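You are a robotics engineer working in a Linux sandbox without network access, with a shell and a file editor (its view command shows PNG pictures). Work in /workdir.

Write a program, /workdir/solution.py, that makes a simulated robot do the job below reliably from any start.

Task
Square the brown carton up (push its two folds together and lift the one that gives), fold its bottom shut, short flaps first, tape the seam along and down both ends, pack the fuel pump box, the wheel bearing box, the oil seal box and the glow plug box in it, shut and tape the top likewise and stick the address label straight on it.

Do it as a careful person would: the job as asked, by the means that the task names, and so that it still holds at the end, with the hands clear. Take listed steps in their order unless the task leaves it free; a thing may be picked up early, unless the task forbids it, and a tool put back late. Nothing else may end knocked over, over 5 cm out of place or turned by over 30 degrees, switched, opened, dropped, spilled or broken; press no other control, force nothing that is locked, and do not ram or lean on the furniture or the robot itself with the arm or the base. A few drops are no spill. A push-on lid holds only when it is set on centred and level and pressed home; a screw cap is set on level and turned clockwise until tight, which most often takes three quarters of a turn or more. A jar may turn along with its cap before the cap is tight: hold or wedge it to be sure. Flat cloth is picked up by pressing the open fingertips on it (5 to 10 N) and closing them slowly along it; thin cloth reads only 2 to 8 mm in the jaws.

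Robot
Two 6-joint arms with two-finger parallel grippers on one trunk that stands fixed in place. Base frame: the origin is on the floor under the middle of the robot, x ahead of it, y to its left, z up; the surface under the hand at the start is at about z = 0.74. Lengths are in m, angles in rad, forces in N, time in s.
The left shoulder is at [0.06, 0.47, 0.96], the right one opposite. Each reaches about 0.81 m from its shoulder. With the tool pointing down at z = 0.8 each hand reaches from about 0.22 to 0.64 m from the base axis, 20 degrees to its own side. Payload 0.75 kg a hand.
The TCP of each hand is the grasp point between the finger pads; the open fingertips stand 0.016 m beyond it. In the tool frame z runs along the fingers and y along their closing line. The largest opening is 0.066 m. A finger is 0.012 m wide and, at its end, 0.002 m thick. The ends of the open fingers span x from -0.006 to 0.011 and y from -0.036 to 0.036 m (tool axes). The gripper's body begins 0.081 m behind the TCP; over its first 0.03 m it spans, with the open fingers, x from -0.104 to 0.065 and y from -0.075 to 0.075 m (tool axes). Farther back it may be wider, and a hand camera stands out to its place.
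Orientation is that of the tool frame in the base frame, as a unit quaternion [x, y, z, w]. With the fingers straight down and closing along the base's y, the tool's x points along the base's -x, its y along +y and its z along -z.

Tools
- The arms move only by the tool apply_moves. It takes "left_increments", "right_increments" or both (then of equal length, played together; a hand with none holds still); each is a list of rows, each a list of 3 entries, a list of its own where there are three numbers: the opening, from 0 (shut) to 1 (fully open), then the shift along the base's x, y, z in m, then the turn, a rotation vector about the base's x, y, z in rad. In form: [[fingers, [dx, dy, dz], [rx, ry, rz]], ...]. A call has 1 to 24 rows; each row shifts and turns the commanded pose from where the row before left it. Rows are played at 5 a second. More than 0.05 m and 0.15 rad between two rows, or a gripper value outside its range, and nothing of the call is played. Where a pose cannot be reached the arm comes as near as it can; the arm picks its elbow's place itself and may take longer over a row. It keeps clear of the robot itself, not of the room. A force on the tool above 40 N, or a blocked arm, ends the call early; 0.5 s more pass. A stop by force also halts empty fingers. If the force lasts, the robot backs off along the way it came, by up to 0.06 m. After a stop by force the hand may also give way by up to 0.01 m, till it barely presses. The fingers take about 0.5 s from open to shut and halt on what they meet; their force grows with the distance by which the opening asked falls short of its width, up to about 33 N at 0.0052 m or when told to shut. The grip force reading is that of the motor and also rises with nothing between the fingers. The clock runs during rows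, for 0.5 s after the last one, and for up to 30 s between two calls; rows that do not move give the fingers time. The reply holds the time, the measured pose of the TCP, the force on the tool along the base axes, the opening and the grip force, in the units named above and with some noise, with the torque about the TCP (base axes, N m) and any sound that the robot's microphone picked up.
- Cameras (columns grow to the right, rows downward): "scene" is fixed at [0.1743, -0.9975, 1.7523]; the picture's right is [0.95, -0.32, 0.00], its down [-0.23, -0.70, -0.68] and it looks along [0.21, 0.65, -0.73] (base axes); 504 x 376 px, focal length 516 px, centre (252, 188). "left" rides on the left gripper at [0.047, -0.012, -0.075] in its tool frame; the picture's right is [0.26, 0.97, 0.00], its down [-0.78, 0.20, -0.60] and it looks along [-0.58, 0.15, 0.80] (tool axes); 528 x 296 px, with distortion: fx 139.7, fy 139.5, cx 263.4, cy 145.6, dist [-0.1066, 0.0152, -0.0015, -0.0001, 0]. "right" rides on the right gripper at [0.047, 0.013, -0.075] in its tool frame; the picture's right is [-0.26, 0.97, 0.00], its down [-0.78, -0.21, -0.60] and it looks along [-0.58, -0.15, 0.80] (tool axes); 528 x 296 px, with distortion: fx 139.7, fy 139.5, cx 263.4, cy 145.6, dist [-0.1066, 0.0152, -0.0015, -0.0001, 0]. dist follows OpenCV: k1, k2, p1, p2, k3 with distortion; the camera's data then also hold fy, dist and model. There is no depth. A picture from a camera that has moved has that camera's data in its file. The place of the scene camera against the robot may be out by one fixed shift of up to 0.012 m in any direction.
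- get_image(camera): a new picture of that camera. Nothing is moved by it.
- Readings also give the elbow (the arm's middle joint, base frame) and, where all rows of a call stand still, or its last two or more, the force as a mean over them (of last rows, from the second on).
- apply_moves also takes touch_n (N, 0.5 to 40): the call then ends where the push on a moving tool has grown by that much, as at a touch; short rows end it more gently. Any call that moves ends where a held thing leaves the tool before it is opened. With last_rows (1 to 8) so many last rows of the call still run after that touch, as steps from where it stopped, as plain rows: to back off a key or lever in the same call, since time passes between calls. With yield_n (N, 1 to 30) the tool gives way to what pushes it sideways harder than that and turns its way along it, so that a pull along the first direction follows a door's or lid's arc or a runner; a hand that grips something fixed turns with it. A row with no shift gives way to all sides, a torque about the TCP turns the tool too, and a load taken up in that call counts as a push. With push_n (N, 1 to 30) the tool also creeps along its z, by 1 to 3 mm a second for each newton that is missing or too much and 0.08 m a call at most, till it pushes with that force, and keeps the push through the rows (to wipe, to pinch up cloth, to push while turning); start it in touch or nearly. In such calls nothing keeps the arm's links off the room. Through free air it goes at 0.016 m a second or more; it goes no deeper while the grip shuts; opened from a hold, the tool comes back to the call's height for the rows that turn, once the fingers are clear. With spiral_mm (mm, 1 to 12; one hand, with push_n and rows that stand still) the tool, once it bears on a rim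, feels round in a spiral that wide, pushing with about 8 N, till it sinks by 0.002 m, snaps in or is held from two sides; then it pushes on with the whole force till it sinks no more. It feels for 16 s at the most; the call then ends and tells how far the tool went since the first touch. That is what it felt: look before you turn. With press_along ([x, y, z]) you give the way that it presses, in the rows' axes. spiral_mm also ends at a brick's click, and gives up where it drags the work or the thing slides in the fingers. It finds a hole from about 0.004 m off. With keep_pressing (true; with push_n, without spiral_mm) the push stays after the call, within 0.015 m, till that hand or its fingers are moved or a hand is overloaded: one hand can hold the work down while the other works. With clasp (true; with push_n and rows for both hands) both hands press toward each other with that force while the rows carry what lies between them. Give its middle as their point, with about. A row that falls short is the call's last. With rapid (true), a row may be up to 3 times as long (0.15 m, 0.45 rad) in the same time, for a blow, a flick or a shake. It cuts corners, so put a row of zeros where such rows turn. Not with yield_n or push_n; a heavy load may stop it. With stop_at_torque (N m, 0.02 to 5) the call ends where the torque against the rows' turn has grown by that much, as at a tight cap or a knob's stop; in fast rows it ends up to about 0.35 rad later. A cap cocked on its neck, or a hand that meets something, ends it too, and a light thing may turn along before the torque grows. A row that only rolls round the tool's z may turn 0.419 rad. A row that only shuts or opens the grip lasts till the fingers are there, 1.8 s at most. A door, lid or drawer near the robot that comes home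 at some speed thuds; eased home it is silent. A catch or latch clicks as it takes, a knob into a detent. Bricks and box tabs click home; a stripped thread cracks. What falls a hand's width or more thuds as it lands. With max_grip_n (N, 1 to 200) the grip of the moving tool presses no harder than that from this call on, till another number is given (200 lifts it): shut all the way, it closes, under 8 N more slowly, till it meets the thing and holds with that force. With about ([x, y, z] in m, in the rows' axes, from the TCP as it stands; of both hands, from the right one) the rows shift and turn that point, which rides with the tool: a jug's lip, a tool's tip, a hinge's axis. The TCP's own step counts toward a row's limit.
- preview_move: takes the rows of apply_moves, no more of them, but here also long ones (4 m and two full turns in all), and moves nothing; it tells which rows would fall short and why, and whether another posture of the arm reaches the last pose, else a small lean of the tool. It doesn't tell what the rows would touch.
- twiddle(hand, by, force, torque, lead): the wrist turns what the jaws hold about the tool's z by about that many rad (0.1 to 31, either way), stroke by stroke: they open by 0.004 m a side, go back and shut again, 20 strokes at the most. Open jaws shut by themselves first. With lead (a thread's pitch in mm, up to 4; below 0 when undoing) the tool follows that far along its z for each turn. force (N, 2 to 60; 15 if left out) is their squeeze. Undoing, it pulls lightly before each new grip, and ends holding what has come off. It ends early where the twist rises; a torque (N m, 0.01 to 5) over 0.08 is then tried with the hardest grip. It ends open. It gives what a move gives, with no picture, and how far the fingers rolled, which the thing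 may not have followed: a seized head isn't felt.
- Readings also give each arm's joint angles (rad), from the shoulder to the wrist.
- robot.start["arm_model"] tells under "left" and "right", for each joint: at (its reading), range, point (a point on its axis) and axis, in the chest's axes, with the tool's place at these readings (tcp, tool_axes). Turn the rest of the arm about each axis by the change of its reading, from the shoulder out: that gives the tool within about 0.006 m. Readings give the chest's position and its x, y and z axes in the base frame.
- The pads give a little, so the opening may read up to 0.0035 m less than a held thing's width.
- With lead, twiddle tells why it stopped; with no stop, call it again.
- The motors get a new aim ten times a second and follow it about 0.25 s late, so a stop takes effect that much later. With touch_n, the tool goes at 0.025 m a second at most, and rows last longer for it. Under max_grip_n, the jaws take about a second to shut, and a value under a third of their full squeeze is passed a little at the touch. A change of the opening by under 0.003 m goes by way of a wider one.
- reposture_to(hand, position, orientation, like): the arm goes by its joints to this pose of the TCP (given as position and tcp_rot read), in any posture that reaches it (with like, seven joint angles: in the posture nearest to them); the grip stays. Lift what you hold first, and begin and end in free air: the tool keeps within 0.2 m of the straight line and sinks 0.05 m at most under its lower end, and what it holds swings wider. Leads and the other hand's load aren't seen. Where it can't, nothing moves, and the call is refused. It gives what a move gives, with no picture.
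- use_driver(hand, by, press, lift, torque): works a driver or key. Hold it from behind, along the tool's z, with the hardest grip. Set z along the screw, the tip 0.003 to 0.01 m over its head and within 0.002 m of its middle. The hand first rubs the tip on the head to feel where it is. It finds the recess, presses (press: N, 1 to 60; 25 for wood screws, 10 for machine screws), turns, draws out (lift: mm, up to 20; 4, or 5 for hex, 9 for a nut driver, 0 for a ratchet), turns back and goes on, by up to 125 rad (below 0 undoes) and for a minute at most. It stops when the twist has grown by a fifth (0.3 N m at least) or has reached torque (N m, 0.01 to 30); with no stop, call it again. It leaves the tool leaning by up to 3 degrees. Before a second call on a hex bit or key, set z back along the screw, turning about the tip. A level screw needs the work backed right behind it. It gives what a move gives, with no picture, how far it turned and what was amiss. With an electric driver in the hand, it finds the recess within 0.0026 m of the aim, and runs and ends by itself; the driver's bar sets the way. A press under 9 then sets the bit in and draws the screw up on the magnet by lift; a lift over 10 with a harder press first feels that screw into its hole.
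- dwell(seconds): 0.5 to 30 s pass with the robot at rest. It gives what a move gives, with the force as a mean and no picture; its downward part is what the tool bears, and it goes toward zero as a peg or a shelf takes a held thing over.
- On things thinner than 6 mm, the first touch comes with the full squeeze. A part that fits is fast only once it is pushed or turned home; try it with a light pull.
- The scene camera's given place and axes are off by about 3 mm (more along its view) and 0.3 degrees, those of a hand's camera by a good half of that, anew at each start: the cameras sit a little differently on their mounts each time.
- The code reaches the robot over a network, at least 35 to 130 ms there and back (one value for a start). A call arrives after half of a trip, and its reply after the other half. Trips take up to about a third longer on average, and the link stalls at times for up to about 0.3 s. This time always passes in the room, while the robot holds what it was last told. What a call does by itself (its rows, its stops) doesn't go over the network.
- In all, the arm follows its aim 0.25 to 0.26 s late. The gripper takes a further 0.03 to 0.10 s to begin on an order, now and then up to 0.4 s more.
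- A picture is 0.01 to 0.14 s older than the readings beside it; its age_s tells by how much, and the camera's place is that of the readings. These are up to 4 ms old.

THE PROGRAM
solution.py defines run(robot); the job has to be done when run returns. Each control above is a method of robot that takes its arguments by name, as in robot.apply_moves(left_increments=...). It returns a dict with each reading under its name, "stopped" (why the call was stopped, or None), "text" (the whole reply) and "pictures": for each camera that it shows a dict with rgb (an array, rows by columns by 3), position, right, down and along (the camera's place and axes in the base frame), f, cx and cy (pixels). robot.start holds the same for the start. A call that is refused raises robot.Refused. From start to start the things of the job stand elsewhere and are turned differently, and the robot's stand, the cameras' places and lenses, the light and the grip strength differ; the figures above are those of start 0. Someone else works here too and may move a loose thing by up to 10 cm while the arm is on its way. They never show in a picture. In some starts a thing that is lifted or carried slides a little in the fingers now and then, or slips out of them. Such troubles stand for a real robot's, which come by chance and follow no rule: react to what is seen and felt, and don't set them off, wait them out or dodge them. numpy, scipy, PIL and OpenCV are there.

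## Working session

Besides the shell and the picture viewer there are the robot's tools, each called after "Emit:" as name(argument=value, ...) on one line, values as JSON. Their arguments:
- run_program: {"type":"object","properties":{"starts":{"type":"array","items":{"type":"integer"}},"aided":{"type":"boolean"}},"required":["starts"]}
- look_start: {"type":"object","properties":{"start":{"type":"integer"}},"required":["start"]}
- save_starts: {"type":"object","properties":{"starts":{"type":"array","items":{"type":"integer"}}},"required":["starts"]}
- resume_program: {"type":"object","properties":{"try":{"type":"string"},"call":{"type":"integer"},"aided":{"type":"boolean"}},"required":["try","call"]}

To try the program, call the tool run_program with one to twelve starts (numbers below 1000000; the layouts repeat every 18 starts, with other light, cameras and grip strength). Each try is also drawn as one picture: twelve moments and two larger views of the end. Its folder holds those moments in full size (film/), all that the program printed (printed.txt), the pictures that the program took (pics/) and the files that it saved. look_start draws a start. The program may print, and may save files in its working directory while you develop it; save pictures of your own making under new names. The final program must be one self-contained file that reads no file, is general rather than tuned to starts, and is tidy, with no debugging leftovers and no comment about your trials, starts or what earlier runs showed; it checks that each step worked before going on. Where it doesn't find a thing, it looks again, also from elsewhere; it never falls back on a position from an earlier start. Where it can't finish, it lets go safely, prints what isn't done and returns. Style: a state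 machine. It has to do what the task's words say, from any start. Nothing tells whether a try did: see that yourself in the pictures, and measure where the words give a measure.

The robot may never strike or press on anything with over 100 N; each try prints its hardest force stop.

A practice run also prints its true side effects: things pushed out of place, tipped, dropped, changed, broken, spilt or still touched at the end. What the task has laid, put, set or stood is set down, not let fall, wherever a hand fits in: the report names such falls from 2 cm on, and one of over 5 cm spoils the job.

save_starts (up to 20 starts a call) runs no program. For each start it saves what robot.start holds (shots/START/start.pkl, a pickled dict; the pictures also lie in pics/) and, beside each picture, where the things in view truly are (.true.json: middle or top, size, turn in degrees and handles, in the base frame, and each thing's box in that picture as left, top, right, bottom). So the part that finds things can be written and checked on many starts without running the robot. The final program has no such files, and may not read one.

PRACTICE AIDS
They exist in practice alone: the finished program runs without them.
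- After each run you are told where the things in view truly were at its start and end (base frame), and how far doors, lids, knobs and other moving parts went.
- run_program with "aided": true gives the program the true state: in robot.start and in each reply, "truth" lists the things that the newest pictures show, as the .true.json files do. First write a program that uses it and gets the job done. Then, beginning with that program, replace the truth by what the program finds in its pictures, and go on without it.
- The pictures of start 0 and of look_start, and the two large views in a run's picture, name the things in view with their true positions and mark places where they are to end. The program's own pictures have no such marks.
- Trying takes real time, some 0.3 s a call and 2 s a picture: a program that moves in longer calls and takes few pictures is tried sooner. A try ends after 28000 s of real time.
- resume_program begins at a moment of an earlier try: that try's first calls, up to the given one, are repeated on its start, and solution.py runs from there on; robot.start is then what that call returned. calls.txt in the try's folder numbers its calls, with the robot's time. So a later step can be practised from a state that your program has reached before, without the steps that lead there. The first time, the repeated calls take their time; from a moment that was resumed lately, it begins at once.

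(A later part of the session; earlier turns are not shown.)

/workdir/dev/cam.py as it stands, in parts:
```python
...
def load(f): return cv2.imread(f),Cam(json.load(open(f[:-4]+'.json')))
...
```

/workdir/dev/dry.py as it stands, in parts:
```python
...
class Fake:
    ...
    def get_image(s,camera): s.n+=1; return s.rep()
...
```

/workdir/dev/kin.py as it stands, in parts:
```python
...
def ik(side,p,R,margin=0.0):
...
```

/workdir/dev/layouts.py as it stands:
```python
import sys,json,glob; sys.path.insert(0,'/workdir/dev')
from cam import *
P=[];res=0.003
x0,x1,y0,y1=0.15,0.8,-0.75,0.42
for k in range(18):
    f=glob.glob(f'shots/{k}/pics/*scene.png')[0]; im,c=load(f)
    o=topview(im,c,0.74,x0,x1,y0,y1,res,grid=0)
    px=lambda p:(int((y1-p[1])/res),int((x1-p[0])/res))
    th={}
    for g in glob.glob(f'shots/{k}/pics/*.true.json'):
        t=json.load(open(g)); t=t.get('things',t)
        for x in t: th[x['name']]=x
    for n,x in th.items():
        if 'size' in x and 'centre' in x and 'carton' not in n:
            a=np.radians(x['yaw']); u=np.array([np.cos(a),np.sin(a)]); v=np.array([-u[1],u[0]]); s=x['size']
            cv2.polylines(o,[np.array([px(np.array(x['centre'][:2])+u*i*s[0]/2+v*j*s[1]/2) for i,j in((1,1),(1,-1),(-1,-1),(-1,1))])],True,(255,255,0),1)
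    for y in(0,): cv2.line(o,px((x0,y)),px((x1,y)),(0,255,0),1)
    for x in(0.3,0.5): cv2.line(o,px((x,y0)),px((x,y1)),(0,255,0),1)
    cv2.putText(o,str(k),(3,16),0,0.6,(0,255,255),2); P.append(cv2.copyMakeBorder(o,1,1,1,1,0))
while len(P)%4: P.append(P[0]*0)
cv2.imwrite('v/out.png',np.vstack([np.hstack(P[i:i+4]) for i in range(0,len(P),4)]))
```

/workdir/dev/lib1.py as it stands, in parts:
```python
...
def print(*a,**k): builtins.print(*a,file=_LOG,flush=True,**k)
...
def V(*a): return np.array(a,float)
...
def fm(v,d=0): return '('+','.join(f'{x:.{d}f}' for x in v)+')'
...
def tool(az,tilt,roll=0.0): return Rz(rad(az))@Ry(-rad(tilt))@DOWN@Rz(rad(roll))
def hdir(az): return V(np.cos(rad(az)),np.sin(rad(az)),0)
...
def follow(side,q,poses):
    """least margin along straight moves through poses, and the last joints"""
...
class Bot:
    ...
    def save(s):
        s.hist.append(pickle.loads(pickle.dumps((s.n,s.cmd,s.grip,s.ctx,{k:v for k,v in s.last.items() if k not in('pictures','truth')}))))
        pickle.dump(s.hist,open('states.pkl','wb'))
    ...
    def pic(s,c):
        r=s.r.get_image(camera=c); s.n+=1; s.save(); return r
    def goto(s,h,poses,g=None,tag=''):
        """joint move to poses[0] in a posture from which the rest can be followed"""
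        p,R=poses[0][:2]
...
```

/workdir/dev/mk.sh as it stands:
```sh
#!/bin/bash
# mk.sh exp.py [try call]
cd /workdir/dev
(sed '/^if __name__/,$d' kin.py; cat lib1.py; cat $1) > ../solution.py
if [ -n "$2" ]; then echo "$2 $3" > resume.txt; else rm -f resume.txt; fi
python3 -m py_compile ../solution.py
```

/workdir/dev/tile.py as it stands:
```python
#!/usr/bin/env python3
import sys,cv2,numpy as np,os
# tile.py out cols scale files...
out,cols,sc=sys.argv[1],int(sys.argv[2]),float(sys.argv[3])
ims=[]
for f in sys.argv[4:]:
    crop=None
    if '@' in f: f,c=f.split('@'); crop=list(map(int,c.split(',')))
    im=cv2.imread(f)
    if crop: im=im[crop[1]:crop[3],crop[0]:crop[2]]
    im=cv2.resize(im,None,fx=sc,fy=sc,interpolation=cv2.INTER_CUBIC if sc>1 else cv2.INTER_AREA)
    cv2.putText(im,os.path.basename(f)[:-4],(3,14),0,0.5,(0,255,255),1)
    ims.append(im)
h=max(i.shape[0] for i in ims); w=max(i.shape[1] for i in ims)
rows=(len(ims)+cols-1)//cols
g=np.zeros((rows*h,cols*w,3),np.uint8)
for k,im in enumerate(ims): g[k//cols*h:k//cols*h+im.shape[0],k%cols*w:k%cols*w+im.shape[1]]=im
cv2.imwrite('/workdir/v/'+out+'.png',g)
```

View /workdir/v/a.png

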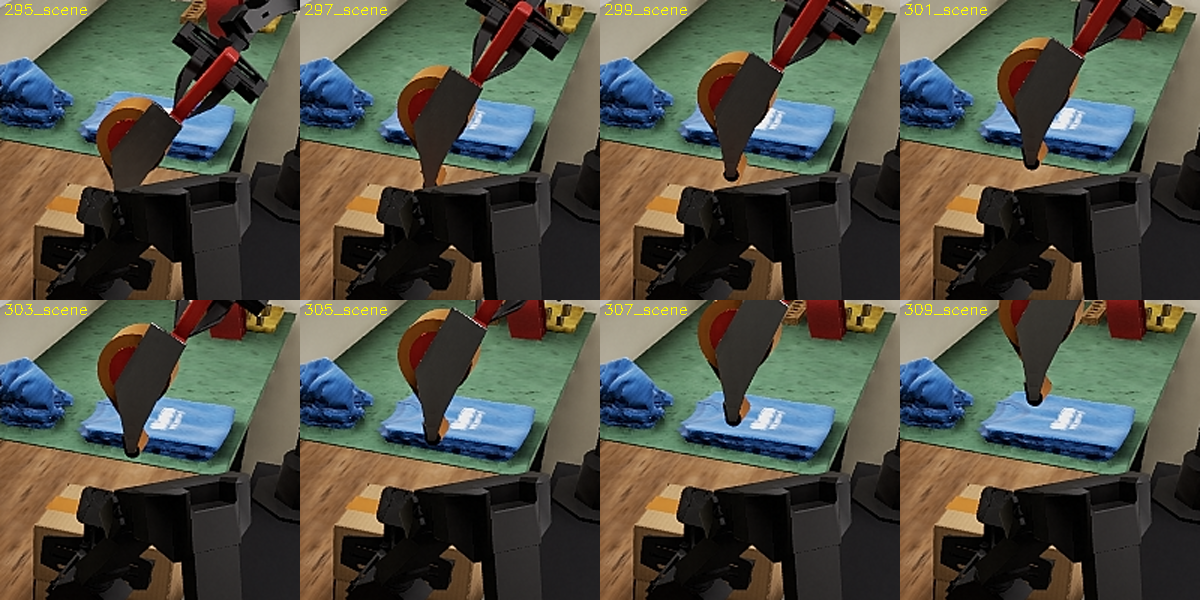

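```bash
cd /workdir; ls shots | tr '\n' ' '; python3 - <<'E'
import json,glob
for i in range(18):
    d={}
    for f in glob.glob(f'/workdir/shots/{i}/pics/*.true.json'):
        j=json.load(open(f)); 
        for t in (j if isinstance(j,list) else j['things']): d[t['name']]=t
    g=d.get('leaflet')
    print(i,g and (g['centre'],g['size'],g['yaw']), [ (n,d[n]['centre'][:2],d[n].get('yaw')) for n in d if 'gun' in n or 'feeder' in n])
E
grep -h -o "leaflet middle[^;]*" -r runs/*/printed.txt | sort | uniq -c | head; python3 dev/layouts.py; python3 dev/tile.py a 1 1 v/out.png
```

```text
0 1 10 11 12 13 14 15 16 17 2 3 4 5 6 7 8 9 0 None []
1 None [('red tape gun', [0.464, -0.543], 10.0)]
2 None []
3 None [('label feeder', [0.658, 0.169], -110.0)]
4 None []
5 None []
6 None [('label feeder', [0.625, 0.172], -97.0)]
7 None []
8 None [('label feeder', [0.585, 0.197], -66.0)]
9 ([0.676, -0.19, 0.873], [0.42, 0.193, 0.265], -81.0) []
10 None [('label feeder', [0.608, 0.076], -75.0)]
11 None []
12 ([0.674, -0.203, 0.873], [0.42, 0.193, 0.265], -105.0) [('label feeder', [0.585, 0.127], -70.0)]
13 None []
14 None [('label feeder', [0.576, 0.139], -65.0)]
15 None [('label feeder', [0.61, 0.114], -98.0)]
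16 None [('label feeder', [0.636, 0.183], -90.0)]
17 None [('label feeder', [0.612, 0.058], -79.0)]
```

View /workdir/v/a.png

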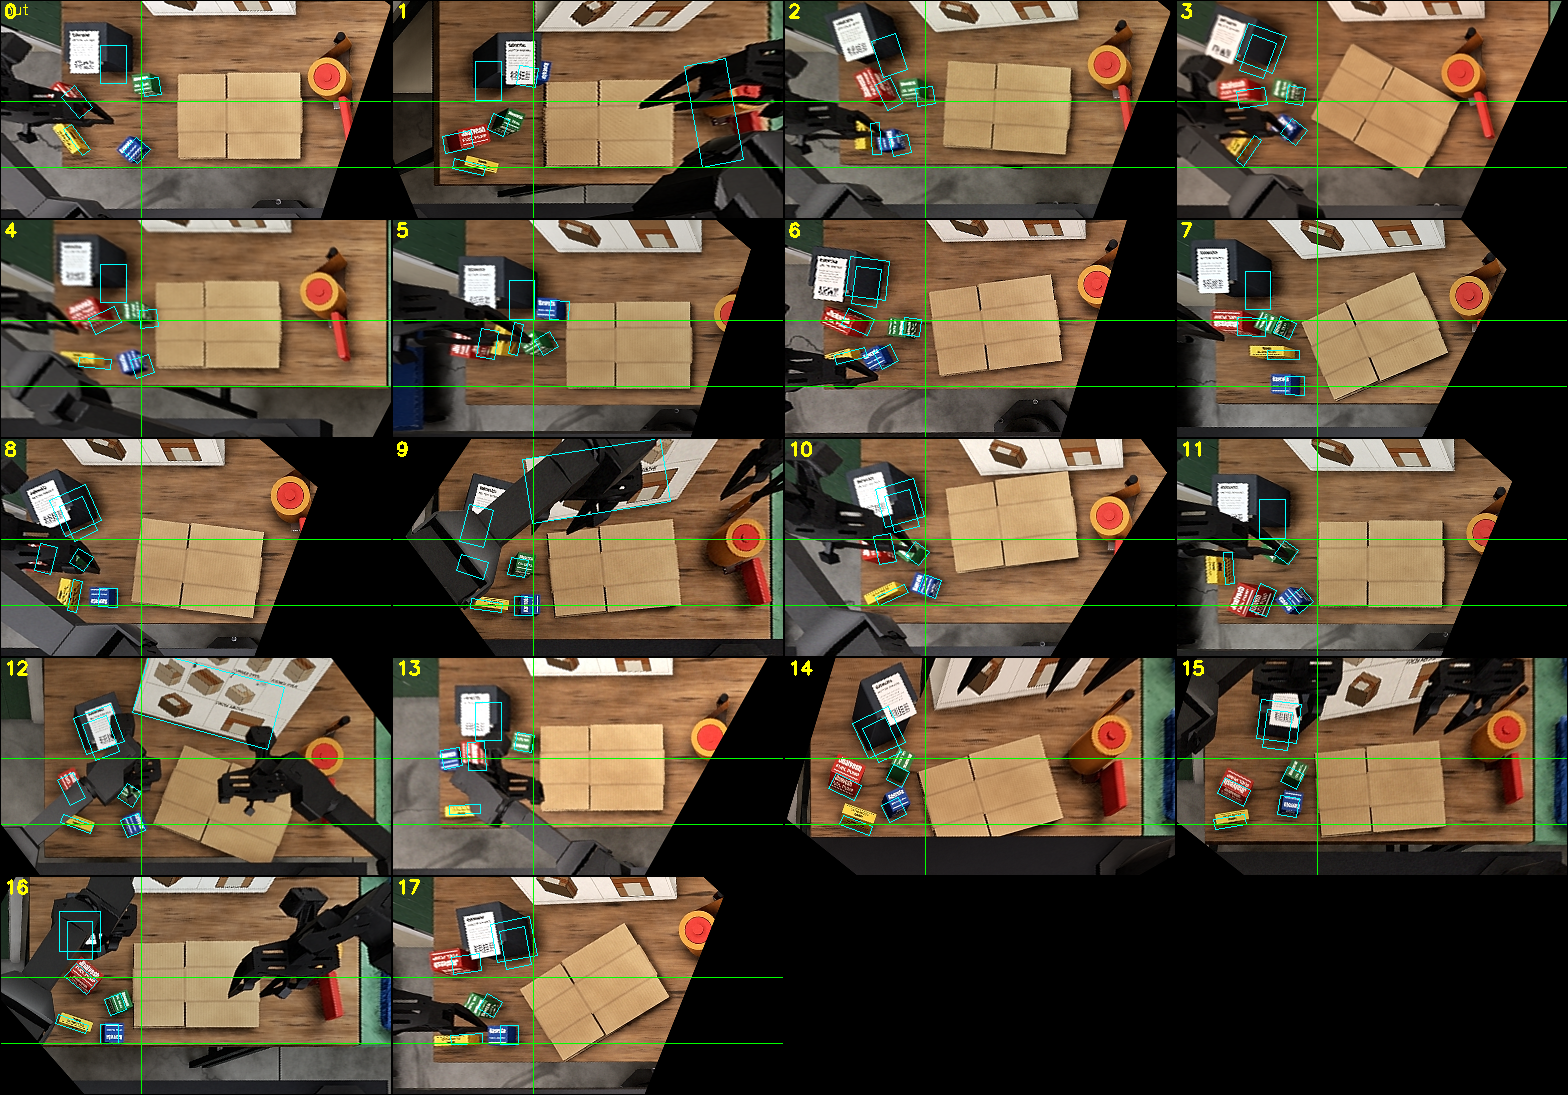

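```bash
cd /workdir/dev; cat off.py; cat > /tmp/c.py <<'E'
exec(open('/workdir/dev/off.py').read())
ROLLER=V(0.142,-0.051,0.0)
def gunaxes(gam,taz):
    t=hdir(taz); x=-Z*np.cos(rad(gam))-t*np.sin(rad(gam)); y=-t*np.cos(rad(gam))+Z*np.sin(rad(gam))
    return np.column_stack([x,y,np.cross(x,y)])
def pose(p,gam,taz,phi,gx):
    G=gunaxes(gam,taz); R=G@tool(0,phi,0); return (p+G@(V(gx,-0.017,0)-ROLLER),R)
for zt in (0.919,0.848):
  for phi,gx in ((30,-0.045),(40,-0.045),(50,-0.075),(65,-0.1),(90,-0.1)):
    for taz in (180,165,150,120,90):
      out=[]
      for c in (V(0.36,-0.17,zt),V(0.42,-0.17,zt),V(0.39,-0.22,zt)):
        t=hdir(taz); P=lambda s,z:c+t*s+Z*z
        ps=[pose(P(-0.15,0.03),-8,taz,phi,gx),pose(P(-0.125,-0.05),-8,taz,phi,gx),pose(P(-0.125,0.01),-8,taz,phi,gx),pose(P(0,0.01),20,taz,phi,gx),pose(P(0.125,0.01),40,taz,phi,gx),pose(P(0.125,-0.05),40,taz,phi,gx),pose(P(0.17,0.05),20,taz,phi,gx)]
        r=[(follow('right',q,ps[1:]),q) for q in ik('right',*ps[0])]
        if not r: out.append('noik'); continue
        (m,q1),q0=max(r,key=lambda t:t[0][0]); out.append(f'{m:5.2f} {fm(q0[3:],1)}>{fm(q1[3:],1)}')
      print(zt,phi,taz,' | '.join(out))
E
python3 /tmp/c.py
```

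```text
import sys,os
src=open('/workdir/dev/kin.py').read().split("if __name__")[0]+open('/workdir/dev/lib1.py').read().replace("_LOG=open('log.txt','w')","_LOG=sys.stdout")
exec(src)
def state(t,n):
    h=[h for h in pickle.load(open(f'/workdir/runs/{t}/states.pkl','rb')) if h[0]<=n][-1]
    return h
def chain(side,poses,verbose=True):
    out=[]
    for q in ik(side,*poses[0][:2]):
        ms=[margin(q)]; qs=[q]
        for p in poses[1:]:
            m,q=follow(side,q,[p]); ms.append(m); qs.append(q)
            if m<0: break
        out.append((min(ms),ms,qs))
        if verbose:
            for m,q in zip(ms,qs): print(f'   {m:.2f}',fm(q,2))
            print()
    return max([o[0] for o in out]+[-1])
0.919 30 180 -0.20 (-2.1,-1.6,-1.0)>(-3.3,-0.3,-0.6) | noik | noik
0.919 30 165 -0.08 (1.0,1.3,2.0)>(-0.6,0.3,3.1) | -0.17 (1.0,1.5,2.2)>(-0.7,0.2,3.2) | -0.10 (1.0,1.4,2.0)>(-0.6,0.3,3.2)
0.919 30 150 -0.07 (1.0,1.1,2.0)>(-0.4,0.3,3.1) | -0.18 (1.0,1.1,2.1)>(-0.6,0.3,3.2) | -0.06 (1.0,1.2,1.9)>(-0.5,0.3,3.1)
0.919 30 120 -0.00 (-2.3,-0.6,-0.8)>(-3.1,-0.4,-0.1) | -0.06 (-2.3,-0.6,-0.9)>(-3.1,-0.3,-0.1) | -0.09 (-2.2,-0.8,-1.0)>(-3.1,-0.4,-0.1)
0.919 30 90 -1.00 (-0.7,0.7,-2.2)>(-1.2,1.7,-2.4) | -1.00 (-0.5,0.5,-2.3)>(-1.1,1.6,-2.4) |  0.30 (-0.2,0.5,-2.8)>(-1.1,1.6,-2.3)
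0.919 40 180 noik | noik | noik
0.919 40 165 -0.02 (-2.3,-1.5,-1.0)>(-3.1,-0.5,-0.6) | noik | -0.03 (-2.3,-1.6,-1.0)>(-3.1,-0.5,-0.7)
0.919 40 150 -0.10 (-2.4,-1.2,-1.0)>(-3.2,-0.6,-0.4) | -0.07 (-2.4,-1.3,-0.9)>(-3.1,-0.6,-0.5) | -0.12 (0.8,1.3,2.1)>(-0.5,0.6,3.2)
0.919 40 120 -0.03 (0.6,0.8,2.5)>(0.0,0.6,3.1) | -0.03 (0.6,0.8,2.5)>(-0.0,0.6,3.1) | -0.03 (0.7,0.9,2.4)>(-0.1,0.6,3.1)
0.919 40 90 -0.03 (2.8,-0.8,0.7)>(2.1,-1.9,0.7) | -1.00 (-0.3,0.7,-2.6)>(-1.0,1.7,-2.5) | -1.00 (-0.0,0.7,-2.9)>(-1.1,1.9,-2.6)
0.919 50 180 noik | noik | noik
0.919 50 165 noik | noik | noik
0.919 50 150 -0.02 (-2.5,-1.5,-0.8)>(-3.1,-0.9,-0.4) | noik | -0.01 (0.6,1.6,2.3)>(-0.4,0.9,3.1)
0.919 50 120 -0.02 (0.4,1.1,2.7)>(0.1,1.0,3.1) | -0.01 (0.4,1.2,2.7)>(0.0,1.0,3.1) | -0.11 (0.5,1.2,2.6)>(-0.1,1.0,3.2)
0.919 50 90 -0.09 (3.0,-1.1,0.4)>(2.3,-1.9,0.7) | -1.00 (-0.1,1.0,-2.8)>(-0.8,1.8,-2.5) | -1.00 (0.1,1.1,-3.0)>(-0.9,1.9,-2.5)
0.919 65 180 noik | noik | noik
0.919 65 165 noik | noik | noik
0.919 65 150 noik | noik | noik
0.919 65 120 -0.02 (0.3,1.6,2.8)>(0.0,1.4,3.1) | -0.01 (-2.9,-1.7,-0.3)>(-3.1,-1.5,-0.1) | -0.04 (-2.8,-1.6,-0.4)>(-3.1,-1.4,-0.2)
0.919 65 90 -1.00 (0.0,1.5,-2.8)>(-0.6,2.1,-2.5) | -1.00 (0.0,1.4,-2.9)>(-0.5,1.9,-2.5) | -0.00 (-3.0,-1.5,0.1)>(-3.1,-1.3,0.1)
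0.919 90 180 noik | noik | noik
0.919 90 165 noik | noik | noik
0.919 90 150 noik | noik | noik
0.919 90 120 noik | noik | noik
0.919 90 90 -0.01 (0.1,1.9,-2.9)>(-0.2,2.2,-2.4) | -1.00 (0.2,2.0,-2.9)>(-0.1,2.2,-2.6) | noik
0.848 30 180 -2.00 (1.0,1.4,1.8)>(0.7,-0.0,1.7) | noik | -0.09 (-2.1,-1.6,-1.3)>(-0.9,-0.2,-3.1)
0.848 30 165  0.03 (1.1,1.2,1.8)>(2.3,-0.4,0.5) | -2.00 (1.0,1.3,1.9)>(3.5,0.1,-1.0) |  0.04 (1.1,1.3,1.8)>(2.9,-0.3,-0.1)
0.848 30 150 -2.00 (1.1,1.0,1.7)>(-0.2,0.1,2.9) | -2.00 (1.1,1.0,1.8)>(1.7,-0.1,1.0) | -2.00 (1.1,1.1,1.7)>(2.6,-0.0,0.0)
0.848 30 120 -2.00 (1.2,0.5,1.9)>(0.3,0.1,2.8) | -2.00 (1.1,0.5,1.9)>(0.1,0.1,3.0) | -2.00 (1.2,0.7,1.8)>(0.0,0.1,3.0)
0.848 30 90 -1.00 (-0.9,0.5,-1.9)>(-1.2,1.7,-2.3) | -1.00 (-0.9,0.3,-1.9)>(-1.2,1.6,-2.3) | -2.00 (-0.3,0.3,-2.7)>(-1.6,0.2,-1.3)
0.848 40 180 -2.00 (0.9,1.6,2.0)>(-0.6,0.2,3.0) | noik | noik
0.848 40 165 -0.26 (0.9,1.3,1.9)>(-0.7,0.3,3.3) | -0.02 (0.8,1.4,2.1)>(-0.5,0.2,3.1) | -0.36 (0.9,1.4,1.9)>(-0.9,0.3,3.4)
0.848 40 150 -0.08 (0.9,1.1,2.0)>(-0.4,0.3,3.1) | -0.06 (-2.3,-1.1,-1.1)>(-3.1,-0.3,-0.5) | -0.15 (0.9,1.2,1.9)>(-0.5,0.3,3.2)
0.848 40 120 -0.00 (0.7,0.6,2.3)>(0.1,0.4,3.1) | -0.04 (0.7,0.7,2.3)>(-0.0,0.4,3.1) | -0.06 (0.8,0.8,2.1)>(-0.1,0.4,3.1)
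0.848 40 90 -1.00 (-0.5,0.6,-2.3)>(-1.0,1.8,-2.3) | -1.00 (-0.4,0.5,-2.5)>(-1.0,1.7,-2.3) |  0.20 (-0.0,0.5,-2.9)>(-0.9,1.6,-2.2)
0.848 50 180 noik | noik | noik
0.848 50 165 -0.01 (-2.5,-1.5,-1.0)>(-3.1,-0.6,-0.6) | noik | -0.05 (-2.4,-1.7,-1.0)>(-3.1,-0.6,-0.7)
0.848 50 150 -0.00 (-2.5,-1.3,-0.9)>(-3.1,-0.7,-0.5) | -0.01 (-2.5,-1.4,-0.8)>(-3.1,-0.7,-0.5) | -0.08 (-2.5,-1.4,-1.0)>(-3.1,-0.7,-0.5)
0.848 50 120 -0.02 (-2.7,-0.9,-0.5)>(-3.1,-0.7,-0.1) | -0.01 (0.5,0.9,2.6)>(0.0,0.7,3.1) | -0.00 (0.5,1.0,2.4)>(-0.0,0.7,3.1)
0.848 50 90 -0.10 (3.0,-0.9,0.5)>(2.2,-1.9,0.7) | -1.00 (-0.1,0.8,-2.8)>(-0.9,1.8,-2.4) | -1.00 (0.1,0.8,-3.0)>(-0.9,1.8,-2.4)
0.848 65 180 noik | noik | noik
0.848 65 165 noik | noik | noik
0.848 65 150 -0.00 (0.4,1.7,2.4)>(-0.3,1.1,3.1) | noik | -0.02 (0.4,1.8,2.4)>(-0.4,1.1,3.1)
0.848 65 120 -0.01 (0.3,1.3,2.8)>(0.1,1.2,3.1) | -0.01 (-2.8,-1.4,-0.4)>(-3.1,-1.2,-0.2) | -0.03 (-2.8,-1.4,-0.5)>(-3.1,-1.2,-0.2)
0.848 65 90 -1.00 (0.0,1.2,-2.9)>(-0.6,2.0,-2.3) | -1.00 (0.0,1.2,-2.9)>(-0.6,2.0,-2.5) | -0.00 (-3.0,-1.2,0.0)>(-3.1,-1.0,0.1)
0.848 90 180 noik | noik | noik
0.848 90 165 noik | noik | noik
0.848 90 150 noik | noik | noik
0.848 90 120 -0.03 (0.1,1.9,2.9)>(0.0,1.7,3.1) | -0.02 (0.2,2.1,2.9)>(-0.0,1.8,3.1) | -0.01 (0.1,2.0,2.7)>(-0.1,1.7,3.1)
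0.848 90 90 -0.03 (-3.0,-1.7,0.2)>(-3.1,-1.6,0.4) | -0.03 (-3.0,-1.7,0.2)>(-3.1,-1.7,0.4) | -0.03 (-3.0,-1.7,0.0)>(-3.1,-1.7,0.3)
```

```bash
cd /workdir/dev; cat > /tmp/c.py <<'E'
exec(open('/workdir/dev/off.py').read())
ROLLER=V(0.142,-0.051,0.0)
def gunaxes(gam,taz):
    t=hdir(taz); x=-Z*np.cos(rad(gam))-t*np.sin(rad(gam)); y=-t*np.cos(rad(gam))+Z*np.sin(rad(gam))
    return np.column_stack([x,y,np.cross(x,y)])
def pose(p,gam,taz,phi,gx,roll):
    G=gunaxes(gam,taz); R=G@tool(0,phi,roll); return (p+G@(V(gx,-0.017,0)-ROLLER),R)
for roll,tazs in ((180,(165,150,135,120)),(0,(105,90))):
 for taz in tazs:
  for phi in (20,30,40,55):
      out=[]
      for zt in (0.919,0.848):
       for c in (V(0.35,-0.17,zt),V(0.42,-0.17,zt),V(0.35,-0.23,zt),V(0.42,-0.23,zt)):
        t=hdir(taz); P=lambda s,z:c+t*s+Z*z
        ps=[pose(p,g,taz,phi,-0.045,roll) for p,g in ((P(-0.145,0.03),0),(P(-0.14,-0.05),-8),(P(-0.125,0.015),-8),(P(0,0.01),20),(P(0.125,0.01),40),(P(0.125,-0.05),40),(P(0.17,0.05),30))]
        r=[(follow('right',q,ps[1:]),q) for q in ik('right',*ps[0])]
        if not r: out.append(' noik'); continue
        (m,q1),q0=max(r,key=lambda t:t[0][0]); out.append(f'{m:5.2f}')
      print(roll,taz,phi,' '.join(out))
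E
python3 /tmp/c.py
```

```text
180 165 20 -2.00 -2.00 -2.00 -2.00  0.29  0.19 -2.00 -0.15
180 165 30  0.28  0.19  0.35 -0.11  0.06 -2.00 -2.00 -2.00
180 165 40  0.52  0.36  0.57  0.46  0.27  0.20  0.31 -2.00
180 165 55  0.61  noik  0.58  noik  0.64  0.27  0.63  0.46
180 150 20 -2.00  0.02 -2.00  0.04  0.23  0.27 -2.00  0.29
180 150 30  0.33  0.27  0.36  0.27 -2.00 -2.00 -2.00  0.01
180 150 40  0.58  0.53  0.60  0.52  0.33  0.30  0.35  0.27
180 150 55  0.77  0.53  0.77  0.61  0.71  0.68  0.70  0.65
180 135 20 -2.00 -2.00 -2.00 -2.00  0.19  0.20 -0.02  0.22
180 135 30  0.36  0.33  0.38  0.33 -2.00 -2.00 -2.00 -2.00
180 135 40  0.62  0.60  0.63  0.58  0.37  0.36  0.38  0.34
180 135 55  0.57  0.67  0.63  0.75  0.75  0.76  0.74  0.72
180 120 20 -2.00 -2.00 -2.00 -2.00 -0.00  0.19 -2.00  0.19
180 120 30  0.38  0.35  0.41  0.35 -2.00 -2.00 -2.00 -2.00
180 120 40  0.59  0.62  0.66  0.62  0.39  0.38  0.41  0.38
180 120 55 -0.09 -0.02  0.44  0.52  0.49  0.51  0.62  0.71
0 105 20 -2.00 -2.00 -2.00 -2.00 -0.11 -0.14 -2.00 -2.00
0 105 30 -0.11 -0.00 -0.17 -0.29 -2.00 -2.00 -2.00 -2.00
0 105 40 -0.06 -0.04 -0.11 -0.00 -0.04 -0.04 -0.12 -0.25
0 105 55 -0.02  noik -0.13 -0.02 -0.03  noik -0.13 -0.01
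0 90 20 -1.00 -1.00  0.23 -2.00  0.17 -1.00  0.22  0.17
0 90 30 -1.00 -1.00  0.20 -1.00 -1.00 -1.00 -2.00 -2.00
0 90 40 -0.03 -1.00 -0.02 -0.10 -1.00 -1.00  0.24 -0.13
0 90 55 -0.06 -0.13 -0.01 -0.02 -0.05 -1.00 -0.01 -0.03
```

```bash
cd /workdir; ls shots/1/pics; python3 - <<'E'
import json,glob
for f in sorted(glob.glob('/workdir/shots/1/pics/*left*.json')):
    j=json.load(open(f)); print(f, str(j)[:1500])
E
ls runs/047_start1/pics | head; cat dev/g1.py dev/g2.py dev/g3.py dev/g4.py dev/s1.py | cut -c1-220
```

```text
000_left.json
000_left.png
000_left.true.json
000_right.json
000_right.png
000_right.true.json
000_scene.json
000_scene.png
000_scene.true.json
/workdir/shots/1/pics/000_left.json {'position': [0.2674, 0.1521, 1.1519], 'right': [-0.2523, 0.9675, 0.0185], 'down': [0.7846, 0.1934, 0.5891], 'along': [0.5664, 0.1631, -0.8078], 'f': 139.7, 'cx': 263.4, 'cy': 145.6, 'fy': 139.5, 'dist': [-0.1066, 0.0152, -0.0015, -0.0001, 0], 'model': 'radial', 'age_s': 0.02}
/workdir/shots/1/pics/000_left.true.json {'time_s': 0.0, 'things': [{'name': 'brown carton', 'centre': [0.425, -0.127, 0.742], 'size': [0.22, 0.101, 0.004], 'yaw': -90.0, 'tilt': 0, 'foot_top_z': [0.74, 0.743]}, {'name': 'fuel pump box', 'centre': [0.378, 0.225, 0.76], 'size': [0.085, 0.052, 0.04], 'yaw': -78.0, 'tilt': 0, 'foot_top_z': [0.74, 0.78], 'box': [262, 80, 296, 103]}, {'name': 'brown carton inside', 'top': [0.38, -0.127, 0.818], 'size': [0.208, 0.138], 'yaw': -90.0}, {'name': 'wheel bearing box', 'centre': [0.574, 0.017, 0.752], 'size': [0.056, 0.056, 0.024], 'yaw': 171.0, 'tilt': 0, 'foot_top_z': [0.74, 0.764]}, {'name': 'oil seal box', 'centre': [0.428, 0.103, 0.756], 'size': [0.052, 0.052, 0.032], 'yaw': -112.0, 'tilt': 0, 'foot_top_z': [0.74, 0.772], 'box': [219, 86, 244, 113]}, {'name':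 'glow plug box', 'centre': [0.301, 0.192, 0.754], 'size': [0.095, 0.028, 0.028], 'yaw': -104.0, 'tilt': 0, 'foot_top_z': [0.74, 0.768], 'box': [253, 43, 294, 75]}, {'name': 'address label', 'centre': [0.56, 0.133, 0.815], 'size': [0.076, 0.114, 0.0], 'yaw': -90.0, 'tilt': 0, 'foot_top_z': [0.814, 0.816], 'box': [222, 131, 250, 162]}, {'name': 'brown carton back wall', 'centre': [0.425, -0.277, 0.751], 'moves': 'turns', 'axis': [-1.0, 0.0, 0.0], 'pivot': [0.425, -0.387, 0.749], 'now': 178.0, 'shut_open': [90.0, 0.0], 'box': [33, 37, 148, 103]}, {'name': 'brown carton back top flap', 'centre': [0.514, -0.277, 0.751], 'handles': [[0.544, -0.277, 0.751]], 'moves': 'turns', 'axis': [0.0, 1.0, 0.0], 'pivot': [0.476, -0.277,
294_left.json
294_left.png
295_left.json
295_left.png
299_left.json
299_left.png
300_scene.json
300_scene.png
302_left.json
302_left.png
def st_hook(b):
    c=truth(b,'start',('scene','right'))
    E=c.flap('back','bottom',along=0.11-0.045)
    d=V(max(0,0.335-E[0]),0,0)
    if d[0]>0.005:
        R=tool(0,0); p=c.o*[1,1,0]+Z*0.7525
        b.goto('right',[(tip(p+Z*0.1,R),R),(tip(p,R),R)],1.0); b.move(right=(tip(p+Z*0.012,R),)); b.feel('right')
        b.by('right',d*1.1,step=0.01); b.by('right',Z*0.1); c=truth(b,'dragged',('scene','right'))
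    ax=-c.R[:,2]; u=c.R[:,0]
    E=c.flap('back','bottom',along=0.11-0.045); E[2]=0.742
    g=0.45; RR=flaphand(axes(azim(u),40),20)
    A=axes(-135,40); P=V(0.31,-0.2,1.07)
    RL=tool(-60,45,0); H=c.wall('left')[0]
    lift=[(E+u*0.04+Z*0.22,RR),(P,flaphand(A,20))]
    b.goto('left',[(tip(H+Z*0.1,RL),RL),(tip(H,RL),RL)],1.0)
    b.goto('right',[(low(E-ax*0.015+Z*0.1,RR,g),RR),(low(E-ax*0.015,RR,g),RR)]+lift,g)
    b.move(left=(tip(H+Z*0.025,RL),),right=(low(E-ax*0.015+Z*0.015,RR,g),))
    b.settle(right=(low(E-ax*0.015+Z*0.008,RR,g),RR),n=2)
    b.feel('left'); b.by('left',-Z*0.015); b.feel('right',step=0.003,lim=5)
    b.by('right',Z*0.004)
    b.by('right',ax*0.01,step=0.004)
    for i in range(10):
        b.by('right',ax*0.004)
        if -b.F('right')@ax>4.5: break
    b.by('right',ax*0.003+Z*0.017,step=0.004)
    b.by('right',-u*0.02+ax*0.004-Z*0.006,step=0.005)
    b.by('right',u*0.07+ax*0.010-Z*0.003,step=0.006)
    truth(b,'hook',('right',))
    b.by('right',-ax*0.012+Z*0.008,0.0,hold=2); truth(b,'pinch',('right',))
    b.move(left=[(b.cmd['left'][0]+Z*0.1,),(V(0.33,0.14,1.0),)])
    b.move(right=lift,step=0.02,turn=0.08); b.mark('presented')
def st_left(b):
    c=truth(b,'presented',('scene','right'))
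    p,R=b.meas('right'); print('right in flap',mm(c.R.T@(p-c.flap('back','bottom',along=0.11))))
    u,n,w=c.R.T; RL=flaphand(c.R,-35); E=c.flap('front','bottom',along=0.165-0.11)
    g=0.3
    b.goto('left',[(E-RL[:,2]*0.10,RL),(E,RL)],g)
    b.move(left=(E-RL[:,2]*0.035,)); b.settle(left=(E-RL[:,2]*0.035,RL)); truth(b,'near',('left','right')); b.mark('near')
    b.by('left',RL[:,2]*0.03,step=0.008); b.settle(left=(E+RL[:,2]*0.0,RL),n=2); truth(b,'in',('left','right'))
    b.by('left',RL[:,2]*0.012,0.0,hold=2); truth(b,'pinched',('left','scene')); b.mark('pinched')
def run(robot):
    b=Bot(robot); st_hook(b); st_left(b)
def st_open(b):
    c=Carton(*b.ctx['c']); u,n,w=c.R.T; th0=rad(c.th)
    pl,pr=b.cmd['left'][0],b.cmd['right'][0]; rel0=b.meas('right')[0]-b.meas('left')[0]
    def to(th):
        s=0.15*(np.cos(th0)-np.cos(rad(th))); h=0.15*(np.sin(rad(th))-np.sin(th0))
        return (pl+u*s*0.4-n*h*0.8,),(pr-u*s*0.6+n*h*0.2,)
    last=c.th
    for th in (25,45,70,90,105,115,125,90):
        P=[to(t) for t in np.linspace(last,th,int(abs(th-last)/8)+2)[1:]]; last=th
        b.move(left=[p[0] for p in P],right=[p[1] for p in P],step=0.015)
        d=c.R.T@(b.meas('right')[0]-b.meas('left')[0]-rel0)+0.15*V(np.cos(th0),np.sin(th0),0)
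        print('   cmd',th,'hands',mm(d),f'{deg(np.arccos(np.clip(d[0]/0.15,-1,1))):.0f}'); truth(b,th)
    b.mark('opened')
def run(robot):
    b=Bot(robot); st_open(b)
def shear(b,c,ths,share=(0.0,0.0)):
    u,n,w=c.R.T; th0=rad(c.th); pl,pr=b.cmd['left'][0],b.cmd['right'][0]
    def to(th):
        s=0.15*(np.cos(th0)-np.cos(rad(th))); h=0.15*(np.sin(rad(th))-np.sin(th0))
        return (pl+u*s*share[0]-n*h*share[1],),(pr-u*s*(1-share[0])+n*h*(1-share[1]),)
    P=[to(t) for t in np.linspace(c.th,ths,int(abs(ths-c.th)/6)+2)[1:]]
    b.move(left=[p[0] for p in P],right=[p[1] for p in P],step=0.015)
    return truth(b,ths)
def run(robot):
    b=Bot(robot); c=Carton(*b.ctx['c'])
    c=shear(b,c,146); c=shear(b,c,95)
    b.move(left=(None,None,0.35),hold=2); truth(b,'released')
    b.by('right',-c.R[:,2]*0.05); c=truth(b,'left out')
    b.goto('left',[(V(0.30,0.10,1.02),tool(-60,45))])
    p,R=b.meas('right'); print('right in flap',mm(c.R.T@(p-c.flap('back','bottom',along=0.11))), np.round(c.R.T@R,2))
    Rv=flaphand(axes(-180,90),20)
    b.move(right=(V(0.38,-0.28,1.06),Rv),step=0.02,turn=0.08); c=truth(b,'vertical',('scene','right'))
    p,R=b.meas('right'); print('right in flap',mm(c.R.T@(p-c.flap('back','bottom',along=0.11))), np.round(c.R.T@R,2))
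    print([mm(c.flap(n,'top',along=a)) for n in ('front','back') for a in (-.11,.11)])
    b.mark('vertical')
    robot.dwell(seconds=30); b.n+=1; truth(b,'later')
def st_stand(b,cx=0.37,cy=-0.16):
    c=Carton(*b.ctx['c'])
    A=axes(-180,90); dR=A@c.R.T
    p,R=b.cmd['right']; o=V(cx,cy,0.74+0.1265+0.02)
    b.move(right=(o+dR@(p-c.o),dR@R),step=0.02,turn=0.06); c=truth(b,'above')
    b.by('right',-Z*(c.o[2]-0.8665-0.004),step=0.005); b.feel('right',step=0.003,lim=3,n=6); truth(b,'down')
    b.move(right=(None,None,0.4),hold=2); b.by('right',Z*0.07); c=truth(b,'stood',('scene','right')); b.mark('stood')
def hold_left(b,c,press=0.03):
    RL=tool(-75,80,0); E=c.flap('front','bottom')
    P=E+hdir(-75)*0.015
    b.goto('left',[(tip(P+Z*0.07,RL),RL),(tip(P,RL),RL)],1.0)
    b.by('left',-Z*0.035); b.feel('left',step=0.005,lim=5); b.by('left',-Z*press,step=0.008); truth(b,'held',('scene','left')); b.mark('held')
def run(robot):
    b=Bot(robot); st_stand(b); c=Carton(*b.ctx['c']); hold_left(b,c,0.02)
def st_stand0(b,al,cx,cy):
    c=Carton(*b.ctx['c'])
    A=axes(al,90); dR=A@c.R.T
    p,R=b.cmd['right']; o=V(cx,cy,0.74+0.1265+0.02)
    b.move(right=(o+dR@(p-c.o),dR@R),step=0.02,turn=0.06); c=truth(b,'above')
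    b.by('right',-Z*(c.o[2]-0.8665-0.004),step=0.005); b.feel('right',step=0.003,lim=3,n=6)
    b.move(right=(None,None,0.4),hold=2); b.by('right',Z*0.07); c=truth(b,'stood',('scene','right')); b.mark('stood')
def st_short(b,end='bottom'):
    c=Carton(*b.ctx['c']); u=c.R[:,0]; al=azim(u)
    R={'left':tool(al,28,0),'right':tool(al+180,10,0)}; N={'left':'left','right':'right'}
    H={h:c.flap(N[h],end,0) for h in R}; I={'left':u,'right':-u}
    P=lambda h,x,z: tip(H[h]+I[h]*x+Z*z,R[h])
    for h in ('right','left'): b.goto(h,[(P(h,-0.035,0.12),R[h]),(P(h,-0.03,0.06),R[h]),(P(h,0.05,-0.01),R[h])],1.0)
    b.move(**{h:(P(h,-0.025,0.062),) for h in R}); b.settle(n=1,**{h:(P(h,-0.025,0.058),R[h]) for h in R})
    off={h:b.cmd[h][0]-b.meas(h)[0] for h in R}
    go=lambda *xz,step=0.01: b.move(step=step,**{h:[(P(h,x,z)+off[h],) for x,z in xz] for h in R})
    go((0.02,0.05)); truth(b,'20')
    go((0.04,0.035)); truth(b,'50',('scene','right'))
    go((0.045,0.0)); truth(b,'90'); b.mark('90')
    go((0.045,0.07),step=0.02); truth(b,'free')
    for x,z in ((0.04,-0.015),(0.025,-0.025)):
        go((x,0.03),(x,z)); truth(b,f'{x} {z}'); print('   tips',[mm(b.meas(h)[0]-P(h,0,0)) for h in R])
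        go((x,0.06),step=0.02); truth(b,'free')
    b.mark('short folded')
def st_turn(b,al,cx,cy,end='bottom',wall='back'):
    c=Carton(*b.ctx['c']); a0=azim(c.R[:,0]); a0=(a0-al+180)%360-180+al
    E=c.flap(wall,end,FLAP-0.014); R=tool(a0+180,0); o=V(cx,cy,c.o[2])
    def at(f,dz):
        D=Rz(rad((al-a0)*f)); return (c.o+(o-c.o)*f+D@(E-c.o)+Z*dz,D@R)
    path=[at(f,0.05) for f in np.linspace(0,1,5)]
    b.goto('right',[(E+Z*0.07,R),(E,R)]+path,0.5)
    b.settle(right=(E+Z*0.04,R),n=1); b.by('right',-Z*0.04,step=0.015); b.settle(right=(E,R),n=1); off=b.cmd['right'][0]-E
    b.move(right=(None,None,0.0),hold=2)
    b.move(right=[(p+off,R_) for p,R_ in path+[at(1,0.012)]],step=0.02,turn=0.08); b.feel('right',step=0.003,lim=3,n=9)
    b.move(right=(None,None,0.4),hold=2); b.by('right',Z*0.08); truth(b,'turned',('scene','right')); b.mark('turned')
```

```bash
cd /workdir/dev; python3 - <<'E'
s=open('lib1.py').read()
s=s.replace("        r=s.r.get_image(camera=c); s.n+=1; s.save(); return r","""        r=s.r.get_image(camera=c); s.n+=1; s.save()
        pickle.dump((c,r['pictures'][c],r.get('truth'),{k:v for k,v in s.last.items() if k not in('pictures','truth')}),open(f'p{s.n:04d}.pkl','wb'))
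        return r""")
open('lib1.py','w').write(s)
E
cat > g7.py <<'E'
def run(robot):
    b=Bot(robot); b.quiet=True
    b.pic('scene')
    L=[((0.33,0.14,0.98),(0,0,0)),((0.36,0.14,0.90),(0,0,0)),((0.36,0.14,1.0),(0,0,0)),((0.33,0.05,0.95),(-40,20,0)),((0.36,0.08,0.92),(-60,45,0)),((0.36,0.08,0.96),(-60,45,0)),((0.33,0.12,0.95),(-60,65,0)),
       ((0.33,0.12,0.95),(-70,62,90)),((0.33,0.12,0.95),(-70,62,-90)),((0.33,0.16,0.92),(-20,60,0)),((0.30,0.16,0.95),(-20,30,0))]
    Rr=[((0.35,-0.05,0.98),(0,0,0)),((0.36,-0.05,0.90),(0,0,0)),((0.36,-0.05,1.0),(0,0,0)),((0.36,-0.10,0.95),(40,20,0)),((0.36,-0.1,0.92),(60,45,0)),((0.36,-0.1,0.96),(60,45,0)),((0.33,-0.12,0.95),(60,70,0)),
       ((0.33,-0.12,0.95),(60,55,90)),((0.33,-0.12,0.95),(60,55,-90)),((0.38,-0.16,0.95),(90,0,0)),((0.38,-0.16,0.95),(0,30,0))]
    b.goto('right',[(V(0.35,-0.4,1.02),tool(0,0))])
    for p,t in L:
        b.goto('left',[(V(*p),tool(*t))]); b.pic('left')
    b.goto('left',[(V(0.25,0.40,1.02),tool(0,0))])
    for p,t in Rr:
        b.goto('right',[(V(*p),tool(*t))]); b.pic('right')
E
./mk.sh g7.py
```

```text
(no output)
```

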